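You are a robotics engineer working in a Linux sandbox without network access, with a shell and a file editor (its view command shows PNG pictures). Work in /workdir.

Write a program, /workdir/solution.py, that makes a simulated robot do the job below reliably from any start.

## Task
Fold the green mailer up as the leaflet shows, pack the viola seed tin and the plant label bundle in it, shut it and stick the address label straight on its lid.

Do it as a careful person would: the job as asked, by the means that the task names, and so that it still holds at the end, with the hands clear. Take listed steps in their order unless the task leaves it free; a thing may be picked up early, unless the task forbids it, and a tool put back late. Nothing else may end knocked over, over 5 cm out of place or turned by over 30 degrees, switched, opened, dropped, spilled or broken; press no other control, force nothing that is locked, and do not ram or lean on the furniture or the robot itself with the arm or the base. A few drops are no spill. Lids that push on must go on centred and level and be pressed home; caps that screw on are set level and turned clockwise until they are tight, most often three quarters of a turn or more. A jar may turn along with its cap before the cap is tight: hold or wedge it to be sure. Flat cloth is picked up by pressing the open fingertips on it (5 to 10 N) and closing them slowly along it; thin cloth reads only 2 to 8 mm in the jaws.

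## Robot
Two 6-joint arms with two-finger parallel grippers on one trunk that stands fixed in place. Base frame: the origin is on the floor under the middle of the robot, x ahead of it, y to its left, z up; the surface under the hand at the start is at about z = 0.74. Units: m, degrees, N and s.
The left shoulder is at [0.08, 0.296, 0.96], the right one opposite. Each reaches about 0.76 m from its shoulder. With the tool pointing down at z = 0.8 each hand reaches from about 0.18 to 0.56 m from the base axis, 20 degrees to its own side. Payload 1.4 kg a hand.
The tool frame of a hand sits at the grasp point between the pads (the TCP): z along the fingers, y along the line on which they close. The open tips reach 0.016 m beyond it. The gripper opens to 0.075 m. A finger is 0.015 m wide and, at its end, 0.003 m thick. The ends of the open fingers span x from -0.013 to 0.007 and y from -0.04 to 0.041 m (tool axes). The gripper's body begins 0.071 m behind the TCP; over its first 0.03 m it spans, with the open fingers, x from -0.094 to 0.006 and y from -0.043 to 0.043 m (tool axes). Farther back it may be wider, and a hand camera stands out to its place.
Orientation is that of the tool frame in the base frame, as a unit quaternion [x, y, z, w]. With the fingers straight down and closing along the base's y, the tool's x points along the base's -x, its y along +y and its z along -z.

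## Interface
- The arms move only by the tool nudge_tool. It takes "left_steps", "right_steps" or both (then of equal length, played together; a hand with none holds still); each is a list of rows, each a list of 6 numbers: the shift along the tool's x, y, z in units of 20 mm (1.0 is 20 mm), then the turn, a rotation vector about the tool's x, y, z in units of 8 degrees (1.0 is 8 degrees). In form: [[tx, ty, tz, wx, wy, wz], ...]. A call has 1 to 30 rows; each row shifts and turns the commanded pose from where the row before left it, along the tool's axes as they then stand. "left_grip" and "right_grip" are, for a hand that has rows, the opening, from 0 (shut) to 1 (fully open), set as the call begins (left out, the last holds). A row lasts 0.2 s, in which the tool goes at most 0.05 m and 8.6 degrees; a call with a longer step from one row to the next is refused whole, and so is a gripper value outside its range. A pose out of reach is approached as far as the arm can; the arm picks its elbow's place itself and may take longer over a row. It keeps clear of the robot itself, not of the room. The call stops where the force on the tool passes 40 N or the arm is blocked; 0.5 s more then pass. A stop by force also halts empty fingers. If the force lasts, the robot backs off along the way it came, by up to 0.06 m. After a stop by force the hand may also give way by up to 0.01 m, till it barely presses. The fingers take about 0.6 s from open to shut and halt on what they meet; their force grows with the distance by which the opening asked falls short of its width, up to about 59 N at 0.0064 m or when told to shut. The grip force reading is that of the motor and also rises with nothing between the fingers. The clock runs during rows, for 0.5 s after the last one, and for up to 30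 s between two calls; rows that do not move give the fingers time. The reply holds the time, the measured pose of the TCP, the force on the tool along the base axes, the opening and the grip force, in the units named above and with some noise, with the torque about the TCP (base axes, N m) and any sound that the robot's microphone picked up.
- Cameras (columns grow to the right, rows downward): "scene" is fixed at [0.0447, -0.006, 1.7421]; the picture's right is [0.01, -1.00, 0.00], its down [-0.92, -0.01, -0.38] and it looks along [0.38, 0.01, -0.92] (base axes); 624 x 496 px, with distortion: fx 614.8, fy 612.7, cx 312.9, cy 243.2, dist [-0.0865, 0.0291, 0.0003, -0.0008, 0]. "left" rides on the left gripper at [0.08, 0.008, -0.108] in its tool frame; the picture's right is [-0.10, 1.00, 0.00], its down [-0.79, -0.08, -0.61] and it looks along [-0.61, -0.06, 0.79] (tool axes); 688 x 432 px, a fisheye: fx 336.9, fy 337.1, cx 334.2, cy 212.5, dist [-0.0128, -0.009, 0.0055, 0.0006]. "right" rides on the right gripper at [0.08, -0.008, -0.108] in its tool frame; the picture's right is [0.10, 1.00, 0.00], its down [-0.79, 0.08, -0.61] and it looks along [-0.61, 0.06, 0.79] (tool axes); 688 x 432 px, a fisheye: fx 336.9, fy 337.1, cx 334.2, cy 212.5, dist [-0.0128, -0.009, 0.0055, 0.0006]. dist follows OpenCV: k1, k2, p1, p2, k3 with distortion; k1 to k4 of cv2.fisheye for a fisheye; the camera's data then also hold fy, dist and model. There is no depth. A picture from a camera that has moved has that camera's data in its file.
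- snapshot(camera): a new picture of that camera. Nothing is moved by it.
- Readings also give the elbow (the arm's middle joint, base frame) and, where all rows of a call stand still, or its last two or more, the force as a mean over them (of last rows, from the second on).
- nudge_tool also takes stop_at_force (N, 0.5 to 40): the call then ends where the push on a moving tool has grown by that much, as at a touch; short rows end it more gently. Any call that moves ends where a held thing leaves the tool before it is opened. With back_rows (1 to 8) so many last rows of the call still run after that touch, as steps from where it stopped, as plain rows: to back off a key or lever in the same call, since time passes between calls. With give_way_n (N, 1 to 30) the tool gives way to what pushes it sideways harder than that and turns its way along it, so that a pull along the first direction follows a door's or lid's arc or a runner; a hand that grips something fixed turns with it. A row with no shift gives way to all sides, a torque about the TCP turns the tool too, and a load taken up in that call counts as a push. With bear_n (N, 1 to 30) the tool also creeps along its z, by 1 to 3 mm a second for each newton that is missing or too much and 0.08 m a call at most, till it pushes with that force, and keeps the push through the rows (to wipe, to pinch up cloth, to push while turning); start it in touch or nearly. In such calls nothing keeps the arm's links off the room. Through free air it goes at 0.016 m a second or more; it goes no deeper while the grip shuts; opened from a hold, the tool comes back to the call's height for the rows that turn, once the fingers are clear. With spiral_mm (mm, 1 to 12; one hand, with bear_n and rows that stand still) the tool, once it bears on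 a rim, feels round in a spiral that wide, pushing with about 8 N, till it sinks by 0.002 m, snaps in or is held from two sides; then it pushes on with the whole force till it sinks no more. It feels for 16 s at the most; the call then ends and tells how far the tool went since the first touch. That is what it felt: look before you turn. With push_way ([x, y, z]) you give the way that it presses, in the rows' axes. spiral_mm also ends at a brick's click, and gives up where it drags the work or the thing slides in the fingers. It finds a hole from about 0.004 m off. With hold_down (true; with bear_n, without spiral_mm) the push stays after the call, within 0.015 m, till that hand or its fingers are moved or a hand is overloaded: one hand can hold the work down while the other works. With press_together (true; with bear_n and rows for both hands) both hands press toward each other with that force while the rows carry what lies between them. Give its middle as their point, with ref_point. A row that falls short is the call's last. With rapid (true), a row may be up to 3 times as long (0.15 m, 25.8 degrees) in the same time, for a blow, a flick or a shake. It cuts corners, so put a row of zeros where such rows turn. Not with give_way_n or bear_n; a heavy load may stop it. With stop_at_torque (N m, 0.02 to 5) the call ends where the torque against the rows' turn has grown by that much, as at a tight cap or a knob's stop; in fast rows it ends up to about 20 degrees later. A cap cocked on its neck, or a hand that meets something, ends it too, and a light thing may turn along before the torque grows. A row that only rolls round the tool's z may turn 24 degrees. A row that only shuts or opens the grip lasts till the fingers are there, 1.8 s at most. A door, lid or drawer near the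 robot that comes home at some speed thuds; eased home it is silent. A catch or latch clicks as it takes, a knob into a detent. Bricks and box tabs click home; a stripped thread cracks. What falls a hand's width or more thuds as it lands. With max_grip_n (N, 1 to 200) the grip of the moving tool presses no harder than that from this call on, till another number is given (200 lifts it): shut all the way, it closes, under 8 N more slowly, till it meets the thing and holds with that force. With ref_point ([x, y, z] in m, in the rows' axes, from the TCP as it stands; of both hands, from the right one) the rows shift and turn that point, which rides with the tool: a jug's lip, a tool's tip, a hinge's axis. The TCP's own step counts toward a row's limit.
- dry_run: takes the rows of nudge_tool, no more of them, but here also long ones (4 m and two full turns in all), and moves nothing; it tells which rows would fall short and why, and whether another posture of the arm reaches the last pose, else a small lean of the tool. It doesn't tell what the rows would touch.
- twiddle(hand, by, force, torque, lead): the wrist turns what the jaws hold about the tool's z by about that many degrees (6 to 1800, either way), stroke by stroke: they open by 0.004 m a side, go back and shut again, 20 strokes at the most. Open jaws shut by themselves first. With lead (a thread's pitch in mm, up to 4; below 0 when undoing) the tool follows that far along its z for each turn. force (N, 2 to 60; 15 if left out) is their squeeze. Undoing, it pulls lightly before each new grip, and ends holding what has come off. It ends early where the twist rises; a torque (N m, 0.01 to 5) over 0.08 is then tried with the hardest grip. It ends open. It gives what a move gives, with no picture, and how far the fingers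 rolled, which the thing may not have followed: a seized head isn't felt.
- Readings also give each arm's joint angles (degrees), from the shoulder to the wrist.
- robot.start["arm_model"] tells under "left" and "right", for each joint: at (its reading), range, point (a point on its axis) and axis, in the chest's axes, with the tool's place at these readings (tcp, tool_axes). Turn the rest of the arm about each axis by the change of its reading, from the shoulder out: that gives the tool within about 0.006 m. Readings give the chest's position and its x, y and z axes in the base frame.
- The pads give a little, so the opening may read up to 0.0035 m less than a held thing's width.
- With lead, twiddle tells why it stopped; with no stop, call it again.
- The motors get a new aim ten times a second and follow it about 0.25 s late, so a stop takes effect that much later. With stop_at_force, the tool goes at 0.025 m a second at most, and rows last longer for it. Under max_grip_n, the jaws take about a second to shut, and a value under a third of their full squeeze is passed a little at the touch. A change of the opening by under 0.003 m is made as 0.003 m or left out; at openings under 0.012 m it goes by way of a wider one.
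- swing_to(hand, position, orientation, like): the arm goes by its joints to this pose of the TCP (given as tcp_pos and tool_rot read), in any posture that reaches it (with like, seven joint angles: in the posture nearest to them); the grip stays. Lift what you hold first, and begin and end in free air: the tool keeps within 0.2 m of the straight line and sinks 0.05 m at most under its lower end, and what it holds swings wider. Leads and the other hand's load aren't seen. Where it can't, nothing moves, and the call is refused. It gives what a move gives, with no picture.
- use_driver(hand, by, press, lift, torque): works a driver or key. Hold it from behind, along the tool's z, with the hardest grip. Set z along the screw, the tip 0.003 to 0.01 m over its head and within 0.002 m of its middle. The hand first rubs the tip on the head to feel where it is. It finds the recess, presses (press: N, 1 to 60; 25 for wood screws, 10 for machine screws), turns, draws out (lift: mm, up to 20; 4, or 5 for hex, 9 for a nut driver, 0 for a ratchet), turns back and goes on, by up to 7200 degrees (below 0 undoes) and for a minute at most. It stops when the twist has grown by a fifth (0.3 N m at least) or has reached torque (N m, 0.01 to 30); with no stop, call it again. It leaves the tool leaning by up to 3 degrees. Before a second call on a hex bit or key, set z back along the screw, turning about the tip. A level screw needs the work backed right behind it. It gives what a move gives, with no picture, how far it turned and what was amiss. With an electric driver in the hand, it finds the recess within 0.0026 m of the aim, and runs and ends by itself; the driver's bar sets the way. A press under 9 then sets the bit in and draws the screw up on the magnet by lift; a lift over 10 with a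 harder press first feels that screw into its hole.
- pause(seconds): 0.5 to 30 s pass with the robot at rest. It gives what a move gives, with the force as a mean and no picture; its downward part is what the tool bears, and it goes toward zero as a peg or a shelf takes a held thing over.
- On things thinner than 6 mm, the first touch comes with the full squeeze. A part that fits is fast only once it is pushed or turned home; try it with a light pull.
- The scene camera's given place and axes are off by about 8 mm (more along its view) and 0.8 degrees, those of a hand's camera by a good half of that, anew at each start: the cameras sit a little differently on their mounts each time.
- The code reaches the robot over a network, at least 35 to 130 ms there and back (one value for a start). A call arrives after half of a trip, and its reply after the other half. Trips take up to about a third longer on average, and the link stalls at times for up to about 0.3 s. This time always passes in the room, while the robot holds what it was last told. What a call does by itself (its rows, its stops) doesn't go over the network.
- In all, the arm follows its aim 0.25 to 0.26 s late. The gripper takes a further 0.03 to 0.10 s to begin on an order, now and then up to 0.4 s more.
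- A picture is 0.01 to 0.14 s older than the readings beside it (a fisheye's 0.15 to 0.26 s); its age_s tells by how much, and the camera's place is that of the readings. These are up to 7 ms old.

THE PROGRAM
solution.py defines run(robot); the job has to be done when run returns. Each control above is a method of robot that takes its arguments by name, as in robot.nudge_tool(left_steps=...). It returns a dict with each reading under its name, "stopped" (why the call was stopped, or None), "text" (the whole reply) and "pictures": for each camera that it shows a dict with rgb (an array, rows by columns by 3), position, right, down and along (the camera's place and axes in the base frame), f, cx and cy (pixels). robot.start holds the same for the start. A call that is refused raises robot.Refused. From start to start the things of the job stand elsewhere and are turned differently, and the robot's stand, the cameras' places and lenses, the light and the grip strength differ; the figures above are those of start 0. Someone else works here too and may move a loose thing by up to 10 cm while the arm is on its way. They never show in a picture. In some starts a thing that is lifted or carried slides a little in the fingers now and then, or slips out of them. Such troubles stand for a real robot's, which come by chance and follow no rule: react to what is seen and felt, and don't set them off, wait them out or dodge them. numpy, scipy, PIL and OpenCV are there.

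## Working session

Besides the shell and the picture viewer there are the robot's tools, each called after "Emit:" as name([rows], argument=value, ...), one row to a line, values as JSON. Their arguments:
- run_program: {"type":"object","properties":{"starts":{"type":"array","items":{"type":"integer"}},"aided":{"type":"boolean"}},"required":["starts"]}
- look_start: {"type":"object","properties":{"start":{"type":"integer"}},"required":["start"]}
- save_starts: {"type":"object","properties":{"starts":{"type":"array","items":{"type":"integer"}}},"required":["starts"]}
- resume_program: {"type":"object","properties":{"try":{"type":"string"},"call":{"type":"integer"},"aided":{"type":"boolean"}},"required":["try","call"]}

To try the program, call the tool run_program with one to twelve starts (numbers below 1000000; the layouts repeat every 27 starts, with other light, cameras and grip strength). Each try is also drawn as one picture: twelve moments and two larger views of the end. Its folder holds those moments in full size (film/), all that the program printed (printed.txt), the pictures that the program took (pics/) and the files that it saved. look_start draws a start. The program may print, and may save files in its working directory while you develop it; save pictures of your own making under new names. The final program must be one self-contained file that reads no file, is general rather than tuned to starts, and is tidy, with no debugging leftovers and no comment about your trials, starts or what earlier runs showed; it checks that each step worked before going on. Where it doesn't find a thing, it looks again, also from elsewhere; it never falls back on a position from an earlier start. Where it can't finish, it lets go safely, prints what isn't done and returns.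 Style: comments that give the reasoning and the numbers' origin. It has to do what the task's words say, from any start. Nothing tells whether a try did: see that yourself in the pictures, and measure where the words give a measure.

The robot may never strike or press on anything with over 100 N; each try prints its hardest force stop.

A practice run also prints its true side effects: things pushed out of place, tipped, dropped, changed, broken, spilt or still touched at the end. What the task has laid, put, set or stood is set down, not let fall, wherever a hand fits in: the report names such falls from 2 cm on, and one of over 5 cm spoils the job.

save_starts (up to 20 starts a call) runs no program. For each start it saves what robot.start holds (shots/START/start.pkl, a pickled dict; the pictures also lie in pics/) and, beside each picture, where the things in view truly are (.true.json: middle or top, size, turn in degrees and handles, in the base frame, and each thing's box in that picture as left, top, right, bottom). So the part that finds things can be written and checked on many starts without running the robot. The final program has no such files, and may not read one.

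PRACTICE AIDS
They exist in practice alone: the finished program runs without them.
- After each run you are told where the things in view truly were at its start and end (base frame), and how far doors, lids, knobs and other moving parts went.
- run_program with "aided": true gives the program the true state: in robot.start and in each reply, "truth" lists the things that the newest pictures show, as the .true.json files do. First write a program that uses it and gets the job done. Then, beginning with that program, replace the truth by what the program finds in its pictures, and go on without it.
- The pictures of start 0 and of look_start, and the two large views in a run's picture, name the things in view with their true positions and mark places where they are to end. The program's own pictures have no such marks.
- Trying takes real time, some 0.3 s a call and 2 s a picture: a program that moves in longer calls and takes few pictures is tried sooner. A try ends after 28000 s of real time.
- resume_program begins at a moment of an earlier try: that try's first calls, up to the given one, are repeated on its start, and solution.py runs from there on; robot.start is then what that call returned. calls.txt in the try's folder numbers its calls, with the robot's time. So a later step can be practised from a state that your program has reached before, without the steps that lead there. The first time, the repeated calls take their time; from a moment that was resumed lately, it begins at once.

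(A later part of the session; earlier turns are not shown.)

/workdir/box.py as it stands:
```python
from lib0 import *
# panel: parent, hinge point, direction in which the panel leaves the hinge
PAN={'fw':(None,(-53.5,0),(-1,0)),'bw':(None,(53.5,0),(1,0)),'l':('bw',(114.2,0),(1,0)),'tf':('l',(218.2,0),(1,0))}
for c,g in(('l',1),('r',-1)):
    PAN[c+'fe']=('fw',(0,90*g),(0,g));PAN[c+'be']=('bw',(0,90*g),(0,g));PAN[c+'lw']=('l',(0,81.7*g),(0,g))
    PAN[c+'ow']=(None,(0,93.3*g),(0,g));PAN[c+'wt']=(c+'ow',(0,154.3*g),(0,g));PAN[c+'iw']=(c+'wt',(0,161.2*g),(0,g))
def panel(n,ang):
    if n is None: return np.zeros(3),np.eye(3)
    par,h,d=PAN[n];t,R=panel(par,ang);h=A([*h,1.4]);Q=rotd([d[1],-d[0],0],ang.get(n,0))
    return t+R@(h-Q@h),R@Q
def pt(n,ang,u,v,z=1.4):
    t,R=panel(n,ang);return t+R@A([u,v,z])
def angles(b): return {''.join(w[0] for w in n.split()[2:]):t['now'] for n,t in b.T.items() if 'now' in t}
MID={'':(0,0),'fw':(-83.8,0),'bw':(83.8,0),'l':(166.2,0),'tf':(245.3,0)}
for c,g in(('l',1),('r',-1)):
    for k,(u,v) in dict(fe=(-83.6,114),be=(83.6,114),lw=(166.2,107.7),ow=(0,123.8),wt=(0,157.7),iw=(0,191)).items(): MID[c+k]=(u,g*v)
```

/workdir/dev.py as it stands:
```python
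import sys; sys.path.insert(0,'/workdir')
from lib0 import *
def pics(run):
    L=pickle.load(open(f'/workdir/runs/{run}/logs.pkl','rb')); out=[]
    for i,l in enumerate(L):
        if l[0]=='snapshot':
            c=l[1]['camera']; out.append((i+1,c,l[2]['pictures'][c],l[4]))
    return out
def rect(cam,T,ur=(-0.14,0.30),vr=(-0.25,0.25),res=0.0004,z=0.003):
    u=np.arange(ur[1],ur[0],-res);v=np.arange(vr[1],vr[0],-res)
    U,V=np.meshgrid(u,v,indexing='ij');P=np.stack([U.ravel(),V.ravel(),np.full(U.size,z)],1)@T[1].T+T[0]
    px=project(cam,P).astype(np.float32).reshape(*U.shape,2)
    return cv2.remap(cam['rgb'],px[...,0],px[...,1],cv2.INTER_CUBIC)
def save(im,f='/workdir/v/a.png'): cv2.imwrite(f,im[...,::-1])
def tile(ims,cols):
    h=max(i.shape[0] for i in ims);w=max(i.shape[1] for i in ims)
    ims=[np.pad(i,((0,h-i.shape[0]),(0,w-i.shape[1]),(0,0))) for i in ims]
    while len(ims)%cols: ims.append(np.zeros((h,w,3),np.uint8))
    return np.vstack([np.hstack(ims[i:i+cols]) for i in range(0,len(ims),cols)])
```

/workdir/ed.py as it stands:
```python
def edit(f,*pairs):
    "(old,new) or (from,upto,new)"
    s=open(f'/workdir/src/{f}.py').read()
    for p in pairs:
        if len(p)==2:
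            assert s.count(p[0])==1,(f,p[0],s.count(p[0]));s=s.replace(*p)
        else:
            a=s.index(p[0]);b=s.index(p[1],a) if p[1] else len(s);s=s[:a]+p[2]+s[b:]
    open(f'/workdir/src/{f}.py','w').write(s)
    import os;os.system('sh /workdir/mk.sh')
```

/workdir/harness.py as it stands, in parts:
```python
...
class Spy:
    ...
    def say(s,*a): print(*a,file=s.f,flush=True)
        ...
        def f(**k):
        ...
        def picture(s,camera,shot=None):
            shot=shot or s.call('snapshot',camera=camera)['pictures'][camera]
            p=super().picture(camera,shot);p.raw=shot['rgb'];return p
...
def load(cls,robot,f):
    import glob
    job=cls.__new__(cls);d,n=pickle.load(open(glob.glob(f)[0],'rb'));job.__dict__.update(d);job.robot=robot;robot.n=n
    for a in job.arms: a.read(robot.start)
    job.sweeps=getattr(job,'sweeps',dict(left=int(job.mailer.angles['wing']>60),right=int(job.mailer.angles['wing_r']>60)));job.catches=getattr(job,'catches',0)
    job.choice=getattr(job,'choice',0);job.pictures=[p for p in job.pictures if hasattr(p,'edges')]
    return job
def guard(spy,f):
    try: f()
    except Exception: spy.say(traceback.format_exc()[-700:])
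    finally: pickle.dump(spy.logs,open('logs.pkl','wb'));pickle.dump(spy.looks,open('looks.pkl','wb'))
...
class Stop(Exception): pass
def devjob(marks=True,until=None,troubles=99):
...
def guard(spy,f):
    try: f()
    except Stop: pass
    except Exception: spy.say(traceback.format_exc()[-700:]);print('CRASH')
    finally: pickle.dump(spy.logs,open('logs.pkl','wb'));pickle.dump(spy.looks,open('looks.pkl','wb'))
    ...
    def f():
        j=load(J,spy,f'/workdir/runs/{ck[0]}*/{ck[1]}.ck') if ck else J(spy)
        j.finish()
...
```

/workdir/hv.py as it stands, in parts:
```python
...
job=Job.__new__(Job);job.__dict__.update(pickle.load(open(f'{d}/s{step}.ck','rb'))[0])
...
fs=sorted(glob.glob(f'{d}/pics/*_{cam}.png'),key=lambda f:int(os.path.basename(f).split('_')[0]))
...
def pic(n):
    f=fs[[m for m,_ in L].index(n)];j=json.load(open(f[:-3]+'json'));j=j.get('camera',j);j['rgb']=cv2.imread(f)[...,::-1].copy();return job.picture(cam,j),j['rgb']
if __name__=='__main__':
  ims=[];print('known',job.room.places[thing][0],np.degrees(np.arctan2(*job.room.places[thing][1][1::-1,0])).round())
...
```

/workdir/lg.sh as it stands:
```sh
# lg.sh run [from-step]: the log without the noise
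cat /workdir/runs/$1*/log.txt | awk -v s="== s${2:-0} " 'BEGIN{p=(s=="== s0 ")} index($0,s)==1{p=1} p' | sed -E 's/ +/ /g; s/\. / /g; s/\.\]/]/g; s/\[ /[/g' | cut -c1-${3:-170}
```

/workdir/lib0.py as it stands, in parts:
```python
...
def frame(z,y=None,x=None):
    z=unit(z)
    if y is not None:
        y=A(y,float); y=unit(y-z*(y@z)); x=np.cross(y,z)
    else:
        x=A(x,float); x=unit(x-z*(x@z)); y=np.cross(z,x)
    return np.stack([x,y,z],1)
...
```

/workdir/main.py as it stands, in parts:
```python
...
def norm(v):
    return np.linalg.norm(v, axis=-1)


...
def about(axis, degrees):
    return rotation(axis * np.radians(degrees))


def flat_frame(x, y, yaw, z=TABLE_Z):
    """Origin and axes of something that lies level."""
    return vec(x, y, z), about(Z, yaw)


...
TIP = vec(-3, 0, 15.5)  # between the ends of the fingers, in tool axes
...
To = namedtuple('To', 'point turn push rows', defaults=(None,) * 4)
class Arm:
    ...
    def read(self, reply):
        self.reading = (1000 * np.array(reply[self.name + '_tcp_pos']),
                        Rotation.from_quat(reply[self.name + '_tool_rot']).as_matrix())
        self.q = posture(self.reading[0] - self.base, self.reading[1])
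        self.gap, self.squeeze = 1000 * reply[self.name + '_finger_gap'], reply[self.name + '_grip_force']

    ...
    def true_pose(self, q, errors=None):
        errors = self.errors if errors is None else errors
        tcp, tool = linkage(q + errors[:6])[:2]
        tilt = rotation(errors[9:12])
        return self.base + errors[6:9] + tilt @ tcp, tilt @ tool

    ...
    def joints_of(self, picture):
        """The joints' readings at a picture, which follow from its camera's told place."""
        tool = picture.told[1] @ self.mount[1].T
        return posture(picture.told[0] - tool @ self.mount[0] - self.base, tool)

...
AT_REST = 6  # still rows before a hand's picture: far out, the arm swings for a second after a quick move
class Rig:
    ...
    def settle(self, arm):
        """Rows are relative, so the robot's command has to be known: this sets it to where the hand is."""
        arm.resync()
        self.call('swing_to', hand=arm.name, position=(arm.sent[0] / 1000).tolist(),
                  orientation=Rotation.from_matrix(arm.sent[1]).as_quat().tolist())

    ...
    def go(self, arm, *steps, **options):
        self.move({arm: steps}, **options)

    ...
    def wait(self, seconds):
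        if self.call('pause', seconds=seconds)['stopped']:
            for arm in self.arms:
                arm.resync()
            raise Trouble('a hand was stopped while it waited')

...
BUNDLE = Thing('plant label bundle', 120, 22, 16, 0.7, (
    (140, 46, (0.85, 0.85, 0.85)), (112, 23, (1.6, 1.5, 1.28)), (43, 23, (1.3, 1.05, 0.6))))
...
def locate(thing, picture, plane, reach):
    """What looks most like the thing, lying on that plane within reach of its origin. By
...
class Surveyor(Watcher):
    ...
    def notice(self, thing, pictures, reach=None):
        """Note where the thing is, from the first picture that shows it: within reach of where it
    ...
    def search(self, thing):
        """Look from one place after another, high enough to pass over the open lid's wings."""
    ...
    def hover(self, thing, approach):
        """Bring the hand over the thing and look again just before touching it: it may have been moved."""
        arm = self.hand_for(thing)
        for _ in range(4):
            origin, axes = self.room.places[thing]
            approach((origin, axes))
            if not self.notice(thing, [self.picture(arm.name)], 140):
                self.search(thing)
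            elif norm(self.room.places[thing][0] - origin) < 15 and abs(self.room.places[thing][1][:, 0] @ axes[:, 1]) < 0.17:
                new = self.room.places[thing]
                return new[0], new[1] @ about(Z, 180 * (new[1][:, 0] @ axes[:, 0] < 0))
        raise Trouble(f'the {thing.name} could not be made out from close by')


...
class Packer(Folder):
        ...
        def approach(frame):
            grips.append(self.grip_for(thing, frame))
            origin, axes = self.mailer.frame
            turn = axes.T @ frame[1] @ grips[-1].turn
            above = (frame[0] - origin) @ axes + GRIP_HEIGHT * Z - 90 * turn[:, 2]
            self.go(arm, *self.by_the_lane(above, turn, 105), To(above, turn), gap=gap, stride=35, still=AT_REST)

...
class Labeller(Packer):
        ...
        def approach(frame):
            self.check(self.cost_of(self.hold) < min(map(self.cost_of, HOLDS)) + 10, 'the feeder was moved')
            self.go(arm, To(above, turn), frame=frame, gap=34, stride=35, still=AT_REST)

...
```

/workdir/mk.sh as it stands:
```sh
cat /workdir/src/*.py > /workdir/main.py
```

View /workdir/v/a.png

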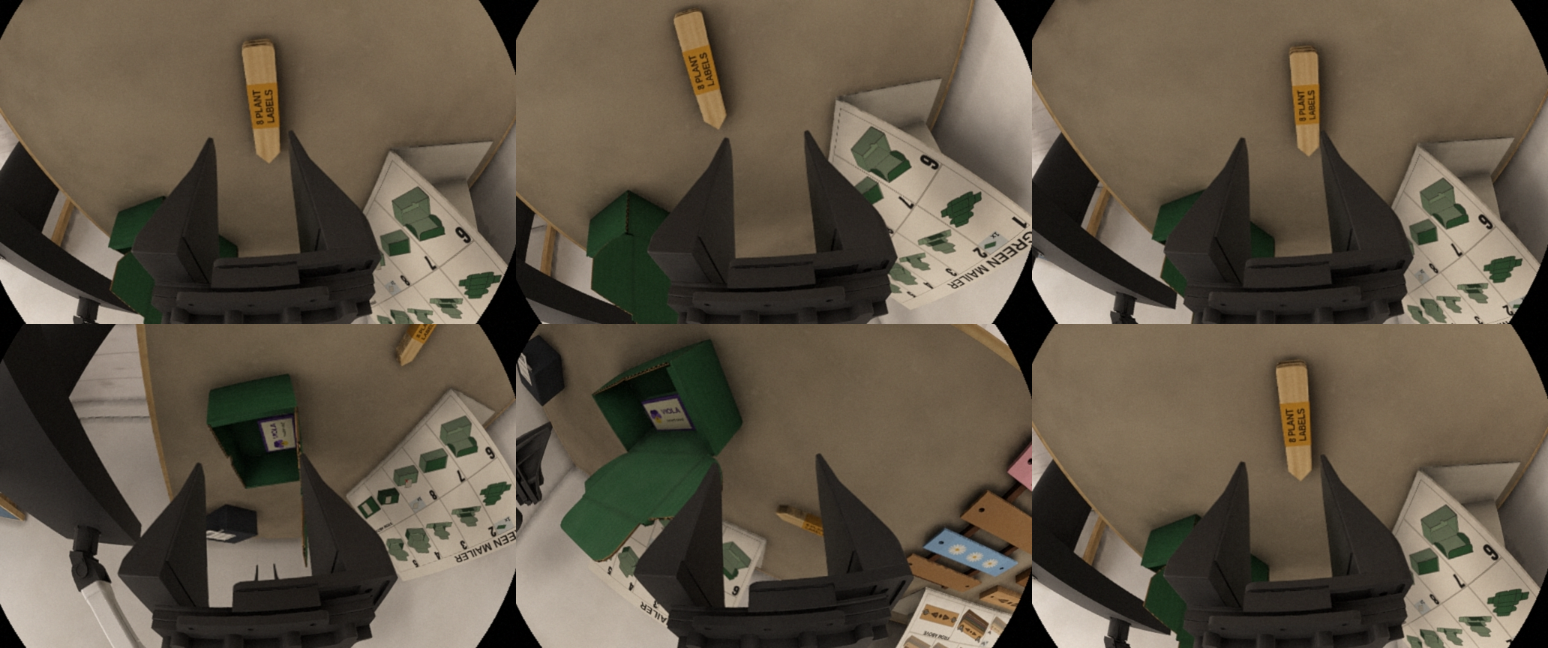

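```bash
cd /workdir; cat > t7.py <<'E'
import sys
sys.argv=['hv','146_start436','9','BUNDLE']
exec(open('hv.py').read().split("if __name__")[0])
np.set_printoptions(precision=1,suppress=True,linewidth=200)
print('errors',np.degrees(job.left.errors[:6]),job.left.errors[6:9],np.degrees(job.left.errors[9:12]),job.left.errors[12:15],np.degrees(job.left.errors[15:]))
for m,r in L:
    if 449<=m<=512:
        p,rgb=pic(m);f=fs[[k for k,_ in L].index(m)];j=json.load(open(f[:-3]+'json'))
        s=locate(thing,p,flat_frame(581,184,0),140)
        print(m,os.path.basename(f),j.get('age_s'),'told',p.told[0],'q',np.degrees(job.left.joints_of(p)),'eye',p.eye,round(float(s.score),2),s.frame[0][:2])
E
python t7.py; cat rs.sh; cat harness.py | head -150
```

```text
errors [ 0.3  0.6  0.   4.7 -0.3  3.1] [ 3.9  3.2 -3.1] [ 0.8 -0.8  0. ] [1.9 0.4 2.4] [-0.1 -0.   0.1]
450 475_left.png 0.165 told [601.7 296.8 948.7] q [-12.   67.8  26.2  70.2 -10.4  75. ] eye [600.7 306.7 944.1] 0.61 [625.1 152.1]
452 477_left.png 0.169 told [ 185.1  340.4 1059.3] q [  9.1  -6.4 115.2  66.9  -0.4   6.2] eye [ 175.7  348.1 1064.5] 0.58 [552.9 209.2]
455 480_left.png 0.17 told [586.8 300.2 945.1] q [-11.9  66.1  30.   73.2 -10.4  75.1] eye [585.5 310.1 941. ] 0.79 [599.4 174.6]
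457 482_left.png 0.172 told [568.2 283.1 938.4] q [-14.5  52.6  58.5  50.7  -7.5  71.9] eye [567.8 293.7 934. ] 0.79 [548.1 209.8]
459 484_left.png 0.192 told [557.7 319.7 942. ] q [-10.4  56.2  49.7  67.7 -10.6  76.1] eye [556.  329.3 938.4] 0.89 [567.6 196.1]
473 498_left.png 0.183 told [ 334.3  238.6 1008.6] q [-26.    5.  106.8  45.9 -19.3  42.9] eye [ 331.8  250.8 1004.6] 0.54 [560.7 185.4]
477 502_left.png 0.192 told [243.  152.6 957.2] q [-17.7   3.8 128.8  20.  -15.9 -38.7] eye [233.9 165.3 951.2] 0.57 [555.6 191.8]
481 506_left.png 0.168 told [580.3 302.2 945.2] q [-11.8  65.2  31.7  74.  -10.4  74.7] eye [578.9 312.1 941.4] 0.85 [589.1 181.3]
483 508_left.png 0.193 told [557.  290.1 937.1] q [-14.1  49.3  65.   47.9  -7.5  72.5] eye [556.5 300.5 932.8] 0.84 [553.8 205.5]
485 510_left.png 0.17 told [561.3 317.6 941.6] q [-10.6  57.7  47.1  68.4 -10.3  75.4] eye [559.7 327.3 938.1] 0.89 [568.5 199.1]
487 512_left.png 0.184 told [589.5 307.6 945.4] q [-11.   66.3  29.7  72.4 -10.5  75. ] eye [588.1 317.5 941.3] 0.83 [593.3 177.4]
501 526_left.png 0.181 told [ 334.1  236.2 1010.2] q [-26.4   4.9 106.5  45.8 -19.1  42.4] eye [ 331.7  248.5 1006.2] 0.53 [561.7 181.9]
505 530_left.png 0.166 told [242.6 151.4 957.1] q [-17.9   3.8 128.9  19.9 -15.9 -38.8] eye [233.5 164.2 951. ] 0.58 [555.8 190.3]
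509 534_left.png 0.167 told [574.5 303.  943. ] q [-11.9  64.4  33.9  74.5 -10.3  74.7] eye [573.  313.  939.4] 0.89 [578.3 189.9]
512 537_left.png 0.171 told [586.8 283.  852.2] q [-13.7  74.9  33.8  63.9  -9.9  72.6] eye [585.8 295.  848.7] 0.67 [578.9 195.1]
# rs.sh run step until [troubles]: set up solution.py for a resume and print the call number
cat > /workdir/solution.py <<F
import sys;sys.path.insert(0,'/workdir')
from harness import *
def run(robot): full(robot,('$1','s$2'),until=$3,troubles=${4:-2})
F
grep -h "^== s$2 " /workdir/runs/$1*/log.txt
"dev harness: logging, checkpoints, truth"
import sys,os,pickle,time,traceback,numpy as np
sys.path.insert(0,'/workdir')
import main
from main import *
np.set_printoptions(suppress=True,linewidth=200,precision=1)
SHORT={'fw':'front','bw':'back','l':'lid','tf':'tuck'}
for c,s in(('l',''),('r','_r')):
    for k,v in dict(fe='front_ear',be='back_ear',lw='wing',ow='outer',wt='top',iw='inner').items(): SHORT[c+k]=v+s
LONG={v:k for k,v in SHORT.items()}
import box
MID={SHORT.get(k,'floor'):v for k,v in box.MID.items()}
def brief(an,low=2.5): return ' '.join(f'{LONG[k]}={v:.0f}' for k,v in an.items() if abs(v)>=low)
class Spy:
    def __init__(s,robot):
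        s.robot=robot;s.start=robot.start;s.Refused=robot.Refused;s.n=0;s.T={};s.age={};s.f=open('log.txt','w');s.logs=[];s.upd(robot.start);s.clock=0;s.looks=[]
    def say(s,*a): print(*a,file=s.f,flush=True)
    def upd(s,r):
        for t in r.get('truth',[]): s.T[t['name']]=t;s.age[t['name']]=s.n
    def __getattr__(s,name):
        def f(**k):
            try: r=getattr(s.robot,name)(**k)
            except s.robot.Refused as e: s.n+=1;s.say('  ! refused',s.n,name,str(e)[:150]);raise
            s.n+=1
            if name=='snapshot': s.upd(r)
            s.clock=r.get('clock',s.clock)
            for l in r['text'].split('\n'):
                if any(w in l for w in('heard','reach','short','stopped','leant','thud')): s.say('  !',s.n,l[:130])
            s.logs.append((name,k,{a:b for a,b in r.items() if a!='pictures'},s.n));return r
        return f
    def mailer(s,prior,age=3):
        "true mailer from the middles of its panels; unseen creases keep the prior"
        an=dict(prior.angles);obs={};known=set()
        for n,t in s.T.items():
            if s.n-s.age[n]<age and n.startswith('green mailer') and 'inside' not in n and 'centre' in t:
                k=SHORT.get(''.join(w[0] for w in n.split()[2:]),'floor');obs[k]=np.array(t['centre'])*1000
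                if 'now' in t: an[k]=t['now'];known.add(k)
        if len(obs)<2: return prior,known
        free=[k for k in CREASES if k not in known];a0=np.array([an[k] for k in free],float)
        def res(x):
            a=dict(an,**dict(zip(free,x[3:])));o,R=flat_frame(*x[:3])
            return np.r_[np.concatenate([R@spot(k,*MID[k],**a)+o-p for k,p in obs.items()]),(x[3:]-a0)*0.01]
        x=least_squares(res,np.r_[prior.pose,a0]).x
        return Mailer(x[:3],dict(an,**dict(zip(free,x[3:])))),known
def slim(p):
    "a picture small enough to keep"
    q=Picture.__new__(Picture);q.__dict__.update({k:v for k,v in p.__dict__.items() if k in('focal','middle','fisheye','lens','eye','axes','told','table_colour')})
    return dict(q.__dict__,raw=cv2.imencode('.png',p.raw)[1],arm=p.arm.name if p.arm else None)
def unslim(d):
    p=Picture(dict(f=d['focal'][0],fy=d['focal'][1],cx=d['middle'][0],cy=d['middle'][1],model='fisheye' if d['fisheye'] else '',dist=d['lens'],position=d['eye']/1000,right=d['axes'][:,0],down=d['axes'][:,1],along=d['axes'][:,2],rgb=cv2.imdecode(d['raw'],1)),d['table_colour'])
    p.raw=cv2.imdecode(d['raw'],1);p.arm=d['arm'];return p
def dev(cls,cheat=True,marks=True):
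    class Dev(cls):
        def picture(s,camera,shot=None):
            shot=shot or s.call('snapshot',camera=camera)['pictures'][camera]
            p=super().picture(camera,shot);p.raw=shot['rgb'];return p
        def true(s,age=3):
            s.truth,s.known=s.robot.mailer(getattr(s,'truth',s.mailer),age);return s.truth
        def track(s,pictures,spans,unsure):
            true=s.true(3);prior=s.mailer;t=time.time()
            m=true if cheat else super().track(pictures,spans,unsure)
            s.robot.looks.append(dict(n=s.robot.n,pictures=[slim(p) for p in pictures],spans=spans,prior=(prior.pose,prior.angles),true=(true.pose,true.angles),known=s.known,got=(m.pose,m.angles),locked=set(s.locked)))
            if not hasattr(s,'bias'): s.bias=m.pose-true.pose
            e=m.pose-true.pose-s.bias;bad=' '.join(f'{LONG[k]}={m.angles[k]:.0f}({true.angles[k]:.0f})' for k in CREASES if k in s.known and k not in s.locked and abs(m.angles[k]-true.angles[k])>6)
            s.robot.say(s.robot.n,'LOOK',np.round(m.pose).astype(int),s.changed(m.angles),*(['POSE',e] if norm(e*[1,1,2])>3.5 else []),*(['ERR',bad] if bad else []),*([f'ex {x:.2f}'] if (x:=explained(m,pictures))<0.85 else []))
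            return m
        def true_frame(s,name,z=TABLE_Z):
            t=s.robot.T[name];c=np.array(t['centre'])*1000
            return flat_frame(c[0],c[1],t['yaw']+(0 if t['size'][0]>t['size'][1] else 90),z)
        def tell(s,*names):
            o,ax=s.true().frame
            for n in names:
                t=s.robot.T[n];s.robot.say('     ',n,(np.array(t['centre'])*1000-o)@ax,'yaw',round(t['yaw']-s.truth.pose[2],1),'tilt',t['tilt'],'age',s.robot.n-s.robot.age[n])
        def changed(s,an):
            old=getattr(s,'said',{});new={k:v for k,v in an.items() if abs(v-old.get(k,0))>=2.5};s.said={**old,**new}
            return brief(new,0)
        def mark(s,tag):
            if not marks: return
            s.robot.snapshot(camera='scene');t=s.true(1);b=getattr(s,'bias',np.zeros(3));d=s.mailer.frame[1].T@(t.frame[0]+b*[1,1,0]-s.mailer.frame[0])
            hands=' '.join(f"{a.name[0].upper()}{np.round(s.at(a)).astype(int)}{np.round(s.at(a)-s.aimed_at(a)).astype(int)}g{a.gap:.1f}" for a in s.arms if s.at(a)[1]<185 or s.at(a)[2]<100)
            s.robot.say(s.robot.n,' ',tag,s.changed({k:t.angles[k] for k in s.known}),'| d',np.round(d[:2]),round(t.pose[2]+b[2]-s.mailer.pose[2]),hands)
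    return Dev
def save(job,name):
    d={k:v for k,v in job.__dict__.items() if k!='robot' and not callable(v)}
    pickle.dump((d,job.robot.n),open(f'{name}.ck','wb'));job.robot.say('== checkpoint',name,'call',job.robot.n,'clock',job.robot.clock)
def load(cls,robot,f):
    import glob
    job=cls.__new__(cls);d,n=pickle.load(open(glob.glob(f)[0],'rb'));job.__dict__.update(d);job.robot=robot;robot.n=n
    for a in job.arms: a.read(robot.start)
    job.sweeps=getattr(job,'sweeps',dict(left=int(job.mailer.angles['wing']>60),right=int(job.mailer.angles['wing_r']>60)));job.catches=getattr(job,'catches',0)
    job.choice=getattr(job,'choice',0);job.pictures=[p for p in job.pictures if hasattr(p,'edges')]
    return job
def guard(spy,f):
    try: f()
    except Exception: spy.say(traceback.format_exc()[-700:])
    finally: pickle.dump(spy.logs,open('logs.pkl','wb'));pickle.dump(spy.looks,open('looks.pkl','wb'))
LACKS=['card','path','floor']+[a+b for a in 'LR' for b in('j0','j1','j2','j3','j4','j5','chest','room','edge')]
def lacks(n,i):
    names=['card','floor']+[a+b for a in 'LR' for b in('j0','j1','j2','j3','j4','j5','chest','room','motor','lid','edge')]
    return ' '.join(f'{k}={v:.0f}' for k,v in zip(names,n.lacks[:,i]) if v>=1.5)
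class Stop(Exception): pass
def devjob(marks=True,until=None,troubles=99):
    class J(dev(Job,False,marks)):
        def planned(s,n,pose,x):
            if n is None: s.robot.say('   plan ->',pose,*(['for',x] if norm(pose-x) else []))
            elif n.costs(pose[None],x)[0]>4: s.robot.say('   plan',pose.round(),lacks(n,0))
        def attempt(s,title,*a,**k):
            i=len(s.done)
            if until is not None and i>until: raise Stop
            if i: save(s,f's{i}',title)
            return super().attempt(title,*a,**k)
        def report(s,text):
            s.robot.say(s.robot.n,'TROUBLE',text);print(s.robot.n,text);s.ntroubles=getattr(s,'ntroubles',0)+1
            if s.ntroubles>troubles: raise Stop
    return J
def save(job,name,title=''):
    d={k:v for k,v in job.__dict__.items() if k not in('robot','ntroubles') and not callable(v)}
    d['pictures']=d.get('pictures',[])[:1]
    pickle.dump((d,job.robot.n),open(f'{name}.ck','wb'));job.robot.say('==',name,title,'call',job.robot.n,'clock',job.robot.clock,'MB',__import__('resource').getrusage(0).ru_maxrss//1024)
def guard(spy,f):
    try: f()
    except Stop: pass
    except Exception: spy.say(traceback.format_exc()[-700:]);print('CRASH')
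    finally: pickle.dump(spy.logs,open('logs.pkl','wb'));pickle.dump(spy.looks,open('looks.pkl','wb'))
def full(robot,ck=None,**k):
    spy=Spy(robot);J=devjob(**k)
    def f():
        j=load(J,spy,f'/workdir/runs/{ck[0]}*/{ck[1]}.ck') if ck else J(spy)
        j.finish()
    guard(spy,f)
```

```bash
cd /workdir; cat > solution.py <<'E'
import sys;sys.path.insert(0,'/workdir')
from harness import *
def run(robot):
    spy=Spy(robot)
    def f():
        j=load(devjob(),spy,'/workdir/runs/146_start436*/s9.ck');arm=j.left
        def see(tag):
            for k in range(3):
                p=j.picture('left');s=locate(BUNDLE,p,flat_frame(581,184,0),140)
                spy.say(spy.n,tag,k,'q',np.degrees(arm.joints_of(p)),'eye',p.eye,round(float(s.score),2),s.frame[0][:2])
                if k<2: j.wait(1.5)
            j.picture('scene')
        see('A')
        j.settle(arm)
        for tag,q in (('B',[-10.4,56.2,49.7,67.7,-10.6,76.1]),('A',[-11.9,66.1,30,73.2,-10.4,75.1]),('C',[-14.5,52.6,58.5,50.7,-7.5,71.9]),('D',[-14.5,45,70,50.7,-7.5,71.9]),('C',[-14.5,52.6,58.5,50.7,-7.5,71.9])):
            tcp,tool=arm.true_pose(np.radians(q))
            j.go(arm,To(tcp,tool),frame=flat_frame(0,0,0,0),tip=0*TIP,stride=35,still=AT_REST)
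            see(tag)
    guard(spy,f)
E
```

```text
(no output)
```

Emit:
resume_program(try="146_start436", call=454, aided=true)

```text
start 436: the program ran to its end; ended at 950 s after 42 calls; force stops 0; side effects: none; picture: runs/147_start436/film.png
truly, at the start (base frame, m): green mailer middle [0.444, -0.137, 0.741], turned -96.0 degrees; viola seed tin middle [0.356, 0.216, 0.748], turned -117.0 degrees; green mailer inside top [0.448, -0.138, 0.743], turned -96.0 degrees; plant label bundle middle [0.564, 0.184, 0.748], turned 107.0 degrees; address label middle [0.381, -0.437, 0.815], turned -118.0 degrees; green mailer left front ear middle [0.375, -0.016, 0.741], turned to -0.0 degrees (shut 90.0, open 0.0); green mailer left inner wall middle [0.465, 0.053, 0.741], turned to 0.0 degrees (shut 90.0, open 0.0); green mailer left wall top middle [0.462, 0.02, 0.741], turned to 0.0 degrees (shut 90.0, open 0.0); green mailer left outer wall middle [0.458, -0.014, 0.741], turned to -0.0 degrees (shut 90.0, open 0.0); green mailer right front ear middle [0.35, -0.241, 0.741], turned to -0.0 degrees (shut 90.0, open 0.0); green mailer right outer wall middle [0.431, -0.261, 0.741], turned to -0.0 degrees (shut 90.0, open 0.0); green mailer front wall middle [0.361, -0.128, 0.741], turned to 0.0 degrees (shut 90.0, open 0.0); green mailer right wall top middle [0.427, -0.294, 0.741], turned to 0.0 degrees (shut 90.0, open 0.0); green mailer right inner wall middle [0.424, -0.327, 0.741], turned to 0.0 degrees (shut 90.0, open 0.0); green mailer left back ear middle [0.539, -0.034, 0.741], turned to 0.0 degrees (shut 90.0, open 0.0); label feeder middle [0.417, -0.456, 0.777], turned -118.0 degrees
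truly, at the end (base frame, m): green mailer middle [0.429, -0.05, 0.741], turned -67.0 degrees; viola seed tin middle [0.456, -0.052, 0.751], turned 113.0 degrees; green mailer inside top [0.433, -0.049, 0.743], turned -67.0 degrees; plant label bundle middle [0.581, 0.184, 0.748], turned 91.0 degrees; address label middle [0.381, -0.437, 0.815], turned -118.0 degrees; green mailer right wall top middle [0.465, -0.133, 0.803], turned to 80.5 degrees (shut 90.0, open 0.0); green mailer right lid wing middle [0.517, -0.126, 0.855], turned to -4.5 degrees (shut 90.0, open 0.0); green mailer right outer wall middle [0.467, -0.136, 0.772], turned to 89.6 degrees (shut 90.0, open 0.0); green mailer right inner wall middle [0.464, -0.13, 0.774], turned to 98.7 degrees (shut 90.0, open 0.0); green mailer left lid wing middle [0.433, 0.065, 0.855], turned to -0.8 degrees (shut 90.0, open 0.0); green mailer lid middle [0.474, -0.031, 0.854], turned to 6.5 degrees (shut 90.0, open 0.0); green mailer front wall middle [0.38, -0.072, 0.772], turned to 89.3 degrees (shut 90.0, open 0.0); green mailer tuck flap middle [0.467, -0.034, 0.933], turned to -0.0 degrees (shut 90.0, open 0.0); label feeder middle [0.417, -0.456, 0.777], turned -118.0 degrees; green mailer back wall middle [0.479, -0.029, 0.772], turned to 89.3 degrees (shut 90.0, open 0.0); green mailer left wall top middle [0.394, 0.032, 0.803], turned to 82.3 degrees (shut 90.0, open 0.0)
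truly, parts that move: green mailer left front ear turns from 90 (shut) to 0 (open) degrees: -0 at the start, -27.9 to 162.7 on the way, 89.5 at the end; green mailer left inner wall turns from 90 (shut) to 0 (open) degrees: 0 at the start, -0.1 to 111 on the way, 96.9 at the end; green mailer left wall top turns from 90 (shut) to 0 (open) degrees: 0 at the start, 0 to 91.1 on the way, 82.3 at the end; green mailer left outer wall turns from 90 (shut) to 0 (open) degrees: -0 at the start, -0.1 to 90.6 on the way, 89.6 at the end; green mailer right front ear turns from 90 (shut) to 0 (open) degrees: -0 at the start, -33.6 to 155.2 on the way, 89.5 at the end; green mailer right outer wall turns from 90 (shut) to 0 (open) degrees: -0 at the start, -7.5 to 90.5 on the way, 89.6 at the end; green mailer front wall turns from 90 (shut) to 0 (open) degrees: 0 at the start, 0 to 146.7 on the way, 89.3 at the end; green mailer right wall top turns from 90 (shut) to 0 (open) degrees: 0 at the start, -0.7 to 99.2 on the way, 80.5 at the end
```

```bash
cd /workdir; cat runs/147*/log.txt
```

```text
435 A 0 q [-11.9  66.   30.3  73.1 -10.4  75.1] eye [585.3 310.3 941.2] 0.79 [599.4 174.6]
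437 A 1 q [-11.9  66.   29.9  73.  -10.4  75.1] eye [586.4 309.8 942.8] 0.89 [576.2 192.9]
439 A 2 q [-11.9  66.   29.8  73.  -10.4  75.1] eye [586.5 309.7 942.8] 0.89 [576.7 192.4]
443 B 0 q [-10.2  57.3  48.9  68.3 -10.7  76.1] eye [556.3 330.4 933.5] 0.89 [563.9 201.5]
445 B 1 q [-10.2  57.2  49.5  68.2 -10.7  76.1] eye [555.  330.8 931.6] 0.84 [569.9 197.4]
447 B 2 q [-10.2  57.2  49.5  68.1 -10.7  76.1] eye [554.9 330.8 931.8] 0.84 [569.9 197.4]
450 A 0 q [-12.   65.3  31.4  72.2 -10.5  75. ] eye [585.4 309.2 942.2] 0.88 [585.4 186.1]
452 A 1 q [-12.   65.3  30.9  72.2 -10.6  75. ] eye [586.2 308.9 944.1] 0.89 [577.7 193.4]
454 A 2 q [-12.   65.3  30.8  72.3 -10.6  75. ] eye [586.3 308.9 944.2] 0.89 [577.7 193.4]
457 C 0 q [-14.4  54.1  56.8  52.   -7.9  72. ] eye [569.2 294.1 928.7] 0.82 [554.7 205.4]
459 C 1 q [-14.4  54.1  57.1  52.   -7.9  72. ] eye [568.2 294.5 927. ] 0.88 [569.8 194.9]
461 C 2 q [-14.4  54.1  57.1  52.   -7.9  72. ] eye [568.1 294.4 927.2] 0.88 [569.8 194.9]
464 D 0 q [-14.6  45.   69.6  51.8  -7.6  71.7] eye [530.6 302.8 944.3] 0.89 [567.6 196.1]
466 D 1 q [-14.6  45.   69.7  51.8  -7.6  71.7] eye [530.5 302.8 944.4] 0.89 [567.6 196.1]
468 D 2 q [-14.6  45.   69.7  51.8  -7.6  71.7] eye [530.4 302.8 944.5] 0.89 [567.6 196.1]
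471 C 0 q [-14.6  53.   57.6  50.5  -7.5  71.7] eye [570.3 292.7 934.9] 0.87 [568.6 196.6]
473 C 1 q [-14.6  53.   57.6  50.5  -7.5  71.7] eye [570.4 292.7 935. ] 0.87 [568.6 196.6]
475 C 2 q [-14.6  53.   57.5  50.6  -7.5  71.7] eye [570.5 292.6 935. ] 0.87 [568.6 196.1]
```

```bash
cd /workdir; python - <<'E'
from ed import edit
edit('6_survey',('''            origin, axes = self.room.places[thing]
            approach((origin, axes))
            if not self.notice(thing, [self.picture(arm.name)], 140):
                self.search(thing)
            elif norm(self.room.places[thing][0] - origin) < 15 and abs(self.room.places[thing][1][:, 0] @ axes[:, 1]) < 0.17:
                new = self.room.places[thing]
                return new[0], new[1] @ about(Z, 180 * (new[1][:, 0] @ axes[:, 0] < 0))
''','''            approach(self.room.places[thing])
            self.wait(2)  # at full stretch the hand's picture settles later than the motors' readings
            picture = self.picture(arm.name)
            seen = locate(thing, picture, self.room.places[thing], 140)
            # The fingers may hide a part of it, so a lower score will do where it is expected.
            if seen.score > thing.sure - 0.2 and norm(seen.shift) < 15 and abs(seen.yaw) < 10:
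                self.room.places[thing] = seen.frame
                return seen.frame
            if not self.notice(thing, [picture], 140):
                self.search(thing)
'''))
E
grep -n "places\[" src/*.py | cut -c1-170; sh rs.sh 146_start436 9 9; sh lg.sh 146_start434 14 200 | head -30
```

```text
src/6_survey.py:79:        origin, axes = self.places[thing]
src/6_survey.py:117:        centre = self.room.places[thing][0] if reach else self.hand_for(thing).mirror @ vec(430, 270, 0)
src/6_survey.py:122:                    self.room.places[thing] = sighting.frame
src/6_survey.py:155:            approach(self.room.places[thing])
src/6_survey.py:158:            seen = locate(thing, picture, self.room.places[thing], 140)
src/6_survey.py:161:                self.room.places[thing] = seen.frame
src/8_pack.py:146:                pitch = min(10, self.grip_for(thing, self.room.places[thing]).pitch)
src/8_pack.py:156:        del self.room.places[thing]
src/9_label.py:32:        postures = [arm.joints_at(To(point, on_label(42, hold)), self.room.places[LABEL]) for point in PEEL]
== s9 pack the label bundle call 434 clock 860.9 MB 467
== s14 stick on the label call 590 clock 1214.7 MB 473
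591 hold 3 tf=88 fw=89 rwt=93 riw=87 | d [-2 1] 0 R[-4 175 131][0 0 -2]g52.1
611 TROUBLE While trying to stick on the label: the address label could not be made out from close by.
629 LOOK [384 0 -3] fw=92 llw=74 rwt=82 riw=98 ERR llw=74(89)
630 hold 3 llw=89 fw=89 rwt=93 riw=87 | d [-1 1] 0 
650 TROUBLE While trying to stick on the label: the address label could not be made out from close by.
668 LOOK [384 0 -3] fw=92 llw=74 rwt=82 riw=98 ERR llw=74(89)
669 hold 3 llw=89 fw=89 rwt=93 riw=87 | d [-1 1] 0 
689 TROUBLE While trying to stick on the label: the address label could not be made out from close by.
707 LOOK [384 0 -3] fw=92 llw=74 rwt=82 riw=98 ERR llw=74(89)
708 hold 3 llw=89 fw=89 rwt=93 riw=87 | d [-1 1] 0 
728 TROUBLE While trying to stick on the label: the address label could not be made out from close by.
746 LOOK [384 0 -3] fw=92 llw=74 rwt=82 riw=98 ERR llw=74(89)
747 hold 3 llw=89 fw=89 rwt=93 riw=87 | d [-1 1] 0 
767 TROUBLE While trying to stick on the label: the address label could not be made out from close by.
```

Emit:
resume_program(try="146_start436", call=434, aided=true)

```text
start 436: the program ran to its end; ended at 928 s after 40 calls; force stops 0; side effects: none; picture: runs/148_start436/film.png
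truly, at the start (base frame, m): green mailer middle [0.444, -0.137, 0.741], turned -96.0 degrees; viola seed tin middle [0.356, 0.216, 0.748], turned -117.0 degrees; green mailer inside top [0.448, -0.138, 0.743], turned -96.0 degrees; plant label bundle middle [0.564, 0.184, 0.748], turned 107.0 degrees; address label middle [0.381, -0.437, 0.815], turned -118.0 degrees; green mailer left front ear middle [0.375, -0.016, 0.741], turned to -0.0 degrees (shut 90.0, open 0.0); green mailer left inner wall middle [0.465, 0.053, 0.741], turned to 0.0 degrees (shut 90.0, open 0.0); green mailer left wall top middle [0.462, 0.02, 0.741], turned to 0.0 degrees (shut 90.0, open 0.0); green mailer left outer wall middle [0.458, -0.014, 0.741], turned to -0.0 degrees (shut 90.0, open 0.0); green mailer right front ear middle [0.35, -0.241, 0.741], turned to -0.0 degrees (shut 90.0, open 0.0); green mailer right outer wall middle [0.431, -0.261, 0.741], turned to -0.0 degrees (shut 90.0, open 0.0); green mailer front wall middle [0.361, -0.128, 0.741], turned to 0.0 degrees (shut 90.0, open 0.0); green mailer right wall top middle [0.427, -0.294, 0.741], turned to 0.0 degrees (shut 90.0, open 0.0); green mailer right inner wall middle [0.424, -0.327, 0.741], turned to 0.0 degrees (shut 90.0, open 0.0); green mailer left back ear middle [0.539, -0.034, 0.741], turned to 0.0 degrees (shut 90.0, open 0.0); label feeder middle [0.417, -0.456, 0.777], turned -118.0 degrees
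truly, at the end (base frame, m): green mailer middle [0.428, -0.05, 0.741], turned -66.0 degrees; viola seed tin middle [0.456, -0.052, 0.751], turned 114.0 degrees; green mailer inside top [0.432, -0.048, 0.743], turned -66.0 degrees; plant label bundle middle [0.41, -0.067, 0.751], turned 114.0 degrees; address label middle [0.381, -0.437, 0.815], turned -118.0 degrees; green mailer left lid wing middle [0.432, 0.066, 0.855], turned to -0.8 degrees (shut 90.0, open 0.0); green mailer left wall top middle [0.392, 0.033, 0.803], turned to 82.1 degrees (shut 90.0, open 0.0); green mailer right wall top middle [0.465, -0.132, 0.803], turned to 80.6 degrees (shut 90.0, open 0.0); green mailer right lid wing middle [0.518, -0.124, 0.855], turned to -4.5 degrees (shut 90.0, open 0.0); green mailer left outer wall middle [0.39, 0.036, 0.772], turned to 89.6 degrees (shut 90.0, open 0.0); green mailer right outer wall middle [0.466, -0.135, 0.772], turned to 89.6 degrees (shut 90.0, open 0.0); green mailer left inner wall middle [0.393, 0.029, 0.773], turned to 97.2 degrees (shut 90.0, open 0.0); green mailer right inner wall middle [0.463, -0.129, 0.774], turned to 98.7 degrees (shut 90.0, open 0.0); green mailer right back ear middle [0.493, -0.12, 0.771], turned to 89.5 degrees (shut 90.0, open 0.0); green mailer lid middle [0.474, -0.03, 0.854], turned to 6.0 degrees (shut 90.0, open 0.0); green mailer tuck flap middle [0.467, -0.032, 0.933], turned to -0.1 degrees (shut 90.0, open 0.0)
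truly, parts that move: green mailer left front ear turns from 90 (shut) to 0 (open) degrees: -0 at the start, -27.9 to 162.7 on the way, 89.5 at the end; green mailer left inner wall turns from 90 (shut) to 0 (open) degrees: 0 at the start, -0.1 to 111 on the way, 97.2 at the end; green mailer left wall top turns from 90 (shut) to 0 (open) degrees: 0 at the start, 0 to 91.1 on the way, 82.1 at the end; green mailer left outer wall turns from 90 (shut) to 0 (open) degrees: -0 at the start, -0.1 to 90.6 on the way, 89.6 at the end; green mailer right front ear turns from 90 (shut) to 0 (open) degrees: -0 at the start, -33.6 to 155.2 on the way, 89.5 at the end; green mailer right outer wall turns from 90 (shut) to 0 (open) degrees: -0 at the start, -7.5 to 90.5 on the way, 89.6 at the end; green mailer front wall turns from 90 (shut) to 0 (open) degrees: 0 at the start, 0 to 146.7 on the way, 89.2 at the end; green mailer right wall top turns from 90 (shut) to 0 (open) degrees: 0 at the start, -0.7 to 99.2 on the way, 80.6 at the end
```

```bash
cd /workdir; cat runs/148*/log.txt | cut -c1-200; for s in 433 437 440; do grep -B3 -A3 -E "TROUBLE" runs/146_start$s*/log.txt | cut -c1-220; echo ----; done
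```

```text
== s9 pack the label bundle call 434 clock 0 MB 104
435   score 0.16 [-26.3   4.3   0. ]  | d [-2. -0.] 0 
   plan [405. -26.  11.] Llid=13
   plan -> [420. -45.  24.]
440   pinched  | d [-2. -0.] 0 L[-14  91  30][1 1 0]g8.8
448 LOOK [418 -44  24] 
   plan [418. -44.  24.] Lchest=2 Llid=6
455   gripped score 0.66 [-2.5  2.   0. ] 0  | d [-1.  0.] 0 L[243 151   4][ 2 -1 -3]g21.4
460 LOOK [416 -43  24] 
463   above score 0.64 [-0.5  0.5  0. ] 90  | d [ 0. -1.] 0 L[-20  -4  95][ 0  1 -2]g21.4
465   seated  | d [ 0. -1.] 0 L[-26  -6  11][-1 -1  1]g21.4
473 LOOK [417 -44  24] 
474   score 0.80 [-25.1  -3.2   0. ]  | d [-2. -0.] 0 
592   hold 3 riw=87 tf=88 rwt=93 | d [ 1. -3.] 0 R[ -8 173 133][1 0 1]g51.7
603   pinched  | d [ 1. -3.] 0 R[-47 409  83][5 1 6]g0.8
  ! 604 stopped in row 8 (right hand): the held thing left the tool; the commanded pose is now the measured one
604 TROUBLE While trying to stick on the label: a move stopped in row 8 (right hand): the held thing left the tool.
621 LOOK [363 -29  -4] llw=79 rlw=90 rwt=82 riw=98 ERR llw=79(90)
625 LOOK [363 -29  -4]  ERR llw=79(90)
628   score 0.47 [-43.2  13.7   0. ] 39.5 riw=87 llw=90 rwt=93 | d [ 2. -2.] 0 R[-15  21 115][-1  2  0]g0.6
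----
535 LOOK [382   4  -5] l=2 tf=76 rlw=36 rwt=82 riw=98
538   wing l=-13 rlw=127 tf=65 rwt=93 riw=87 | d [-1. -1.] 1 L[-29  90  37][-3  0 -4]g9.0 R[ 28  46 113][-3 -4 -2]g0.0
546 LOOK [380   4  -3] l=-1 rlw=66 rwt=82 riw=98
546 TROUBLE While trying to fold the right wing: the crease wing_r is at 66 degrees.
564 LOOK [379   3  -3] 
568   pinched rwt=93 | d [ 0. -1.] 0 L[-24  90  41][0 0 0]g8.8
571 LOOK [381   3  -4] rwt=82
----
   plan [399. -41.  28.] Lchest=5 Llid=3
467   gripped score 0.70 [3. 2. 0.] 0 rwt=86 fw=89 riw=93 | d [-1.  0.] 0 L[100 457   6][ 0  1 -1]g21.3
  ! 468 stopped in row 15 (left hand): the held thing left the tool; the commanded pose is now the measured one
469 TROUBLE While trying to pack the label bundle: the plant label bundle slipped from the jaws.
488 LOOK [398 -41  28] fw=92 tf=3 rwt=82 riw=98
489   score 0.27 [14.8  6.   0. ] rwt=86 riw=93 | d [-0.  0.] 0 
   plan [398. -41.  28.] Lchest=5 Llid=3
500   gripped score 0.83 [ 25.1 -69.9   0. ] -0 fw=89 | d [-1.  0.] 0 L[-13 225   5][-1  2 -2]g0.0
500 TROUBLE While trying to pack the label bundle: the plant label bundle is not in the middle of the jaws.
519 LOOK [398 -41  28] fw=92 rwt=82 riw=98
520   score 0.27 [14.8  5.5  0. ] rwt=86 riw=93 | d [-0. -0.] 0 
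   plan [398. -41.  28.] card=19 Lchest=5 Llid=3
----
```

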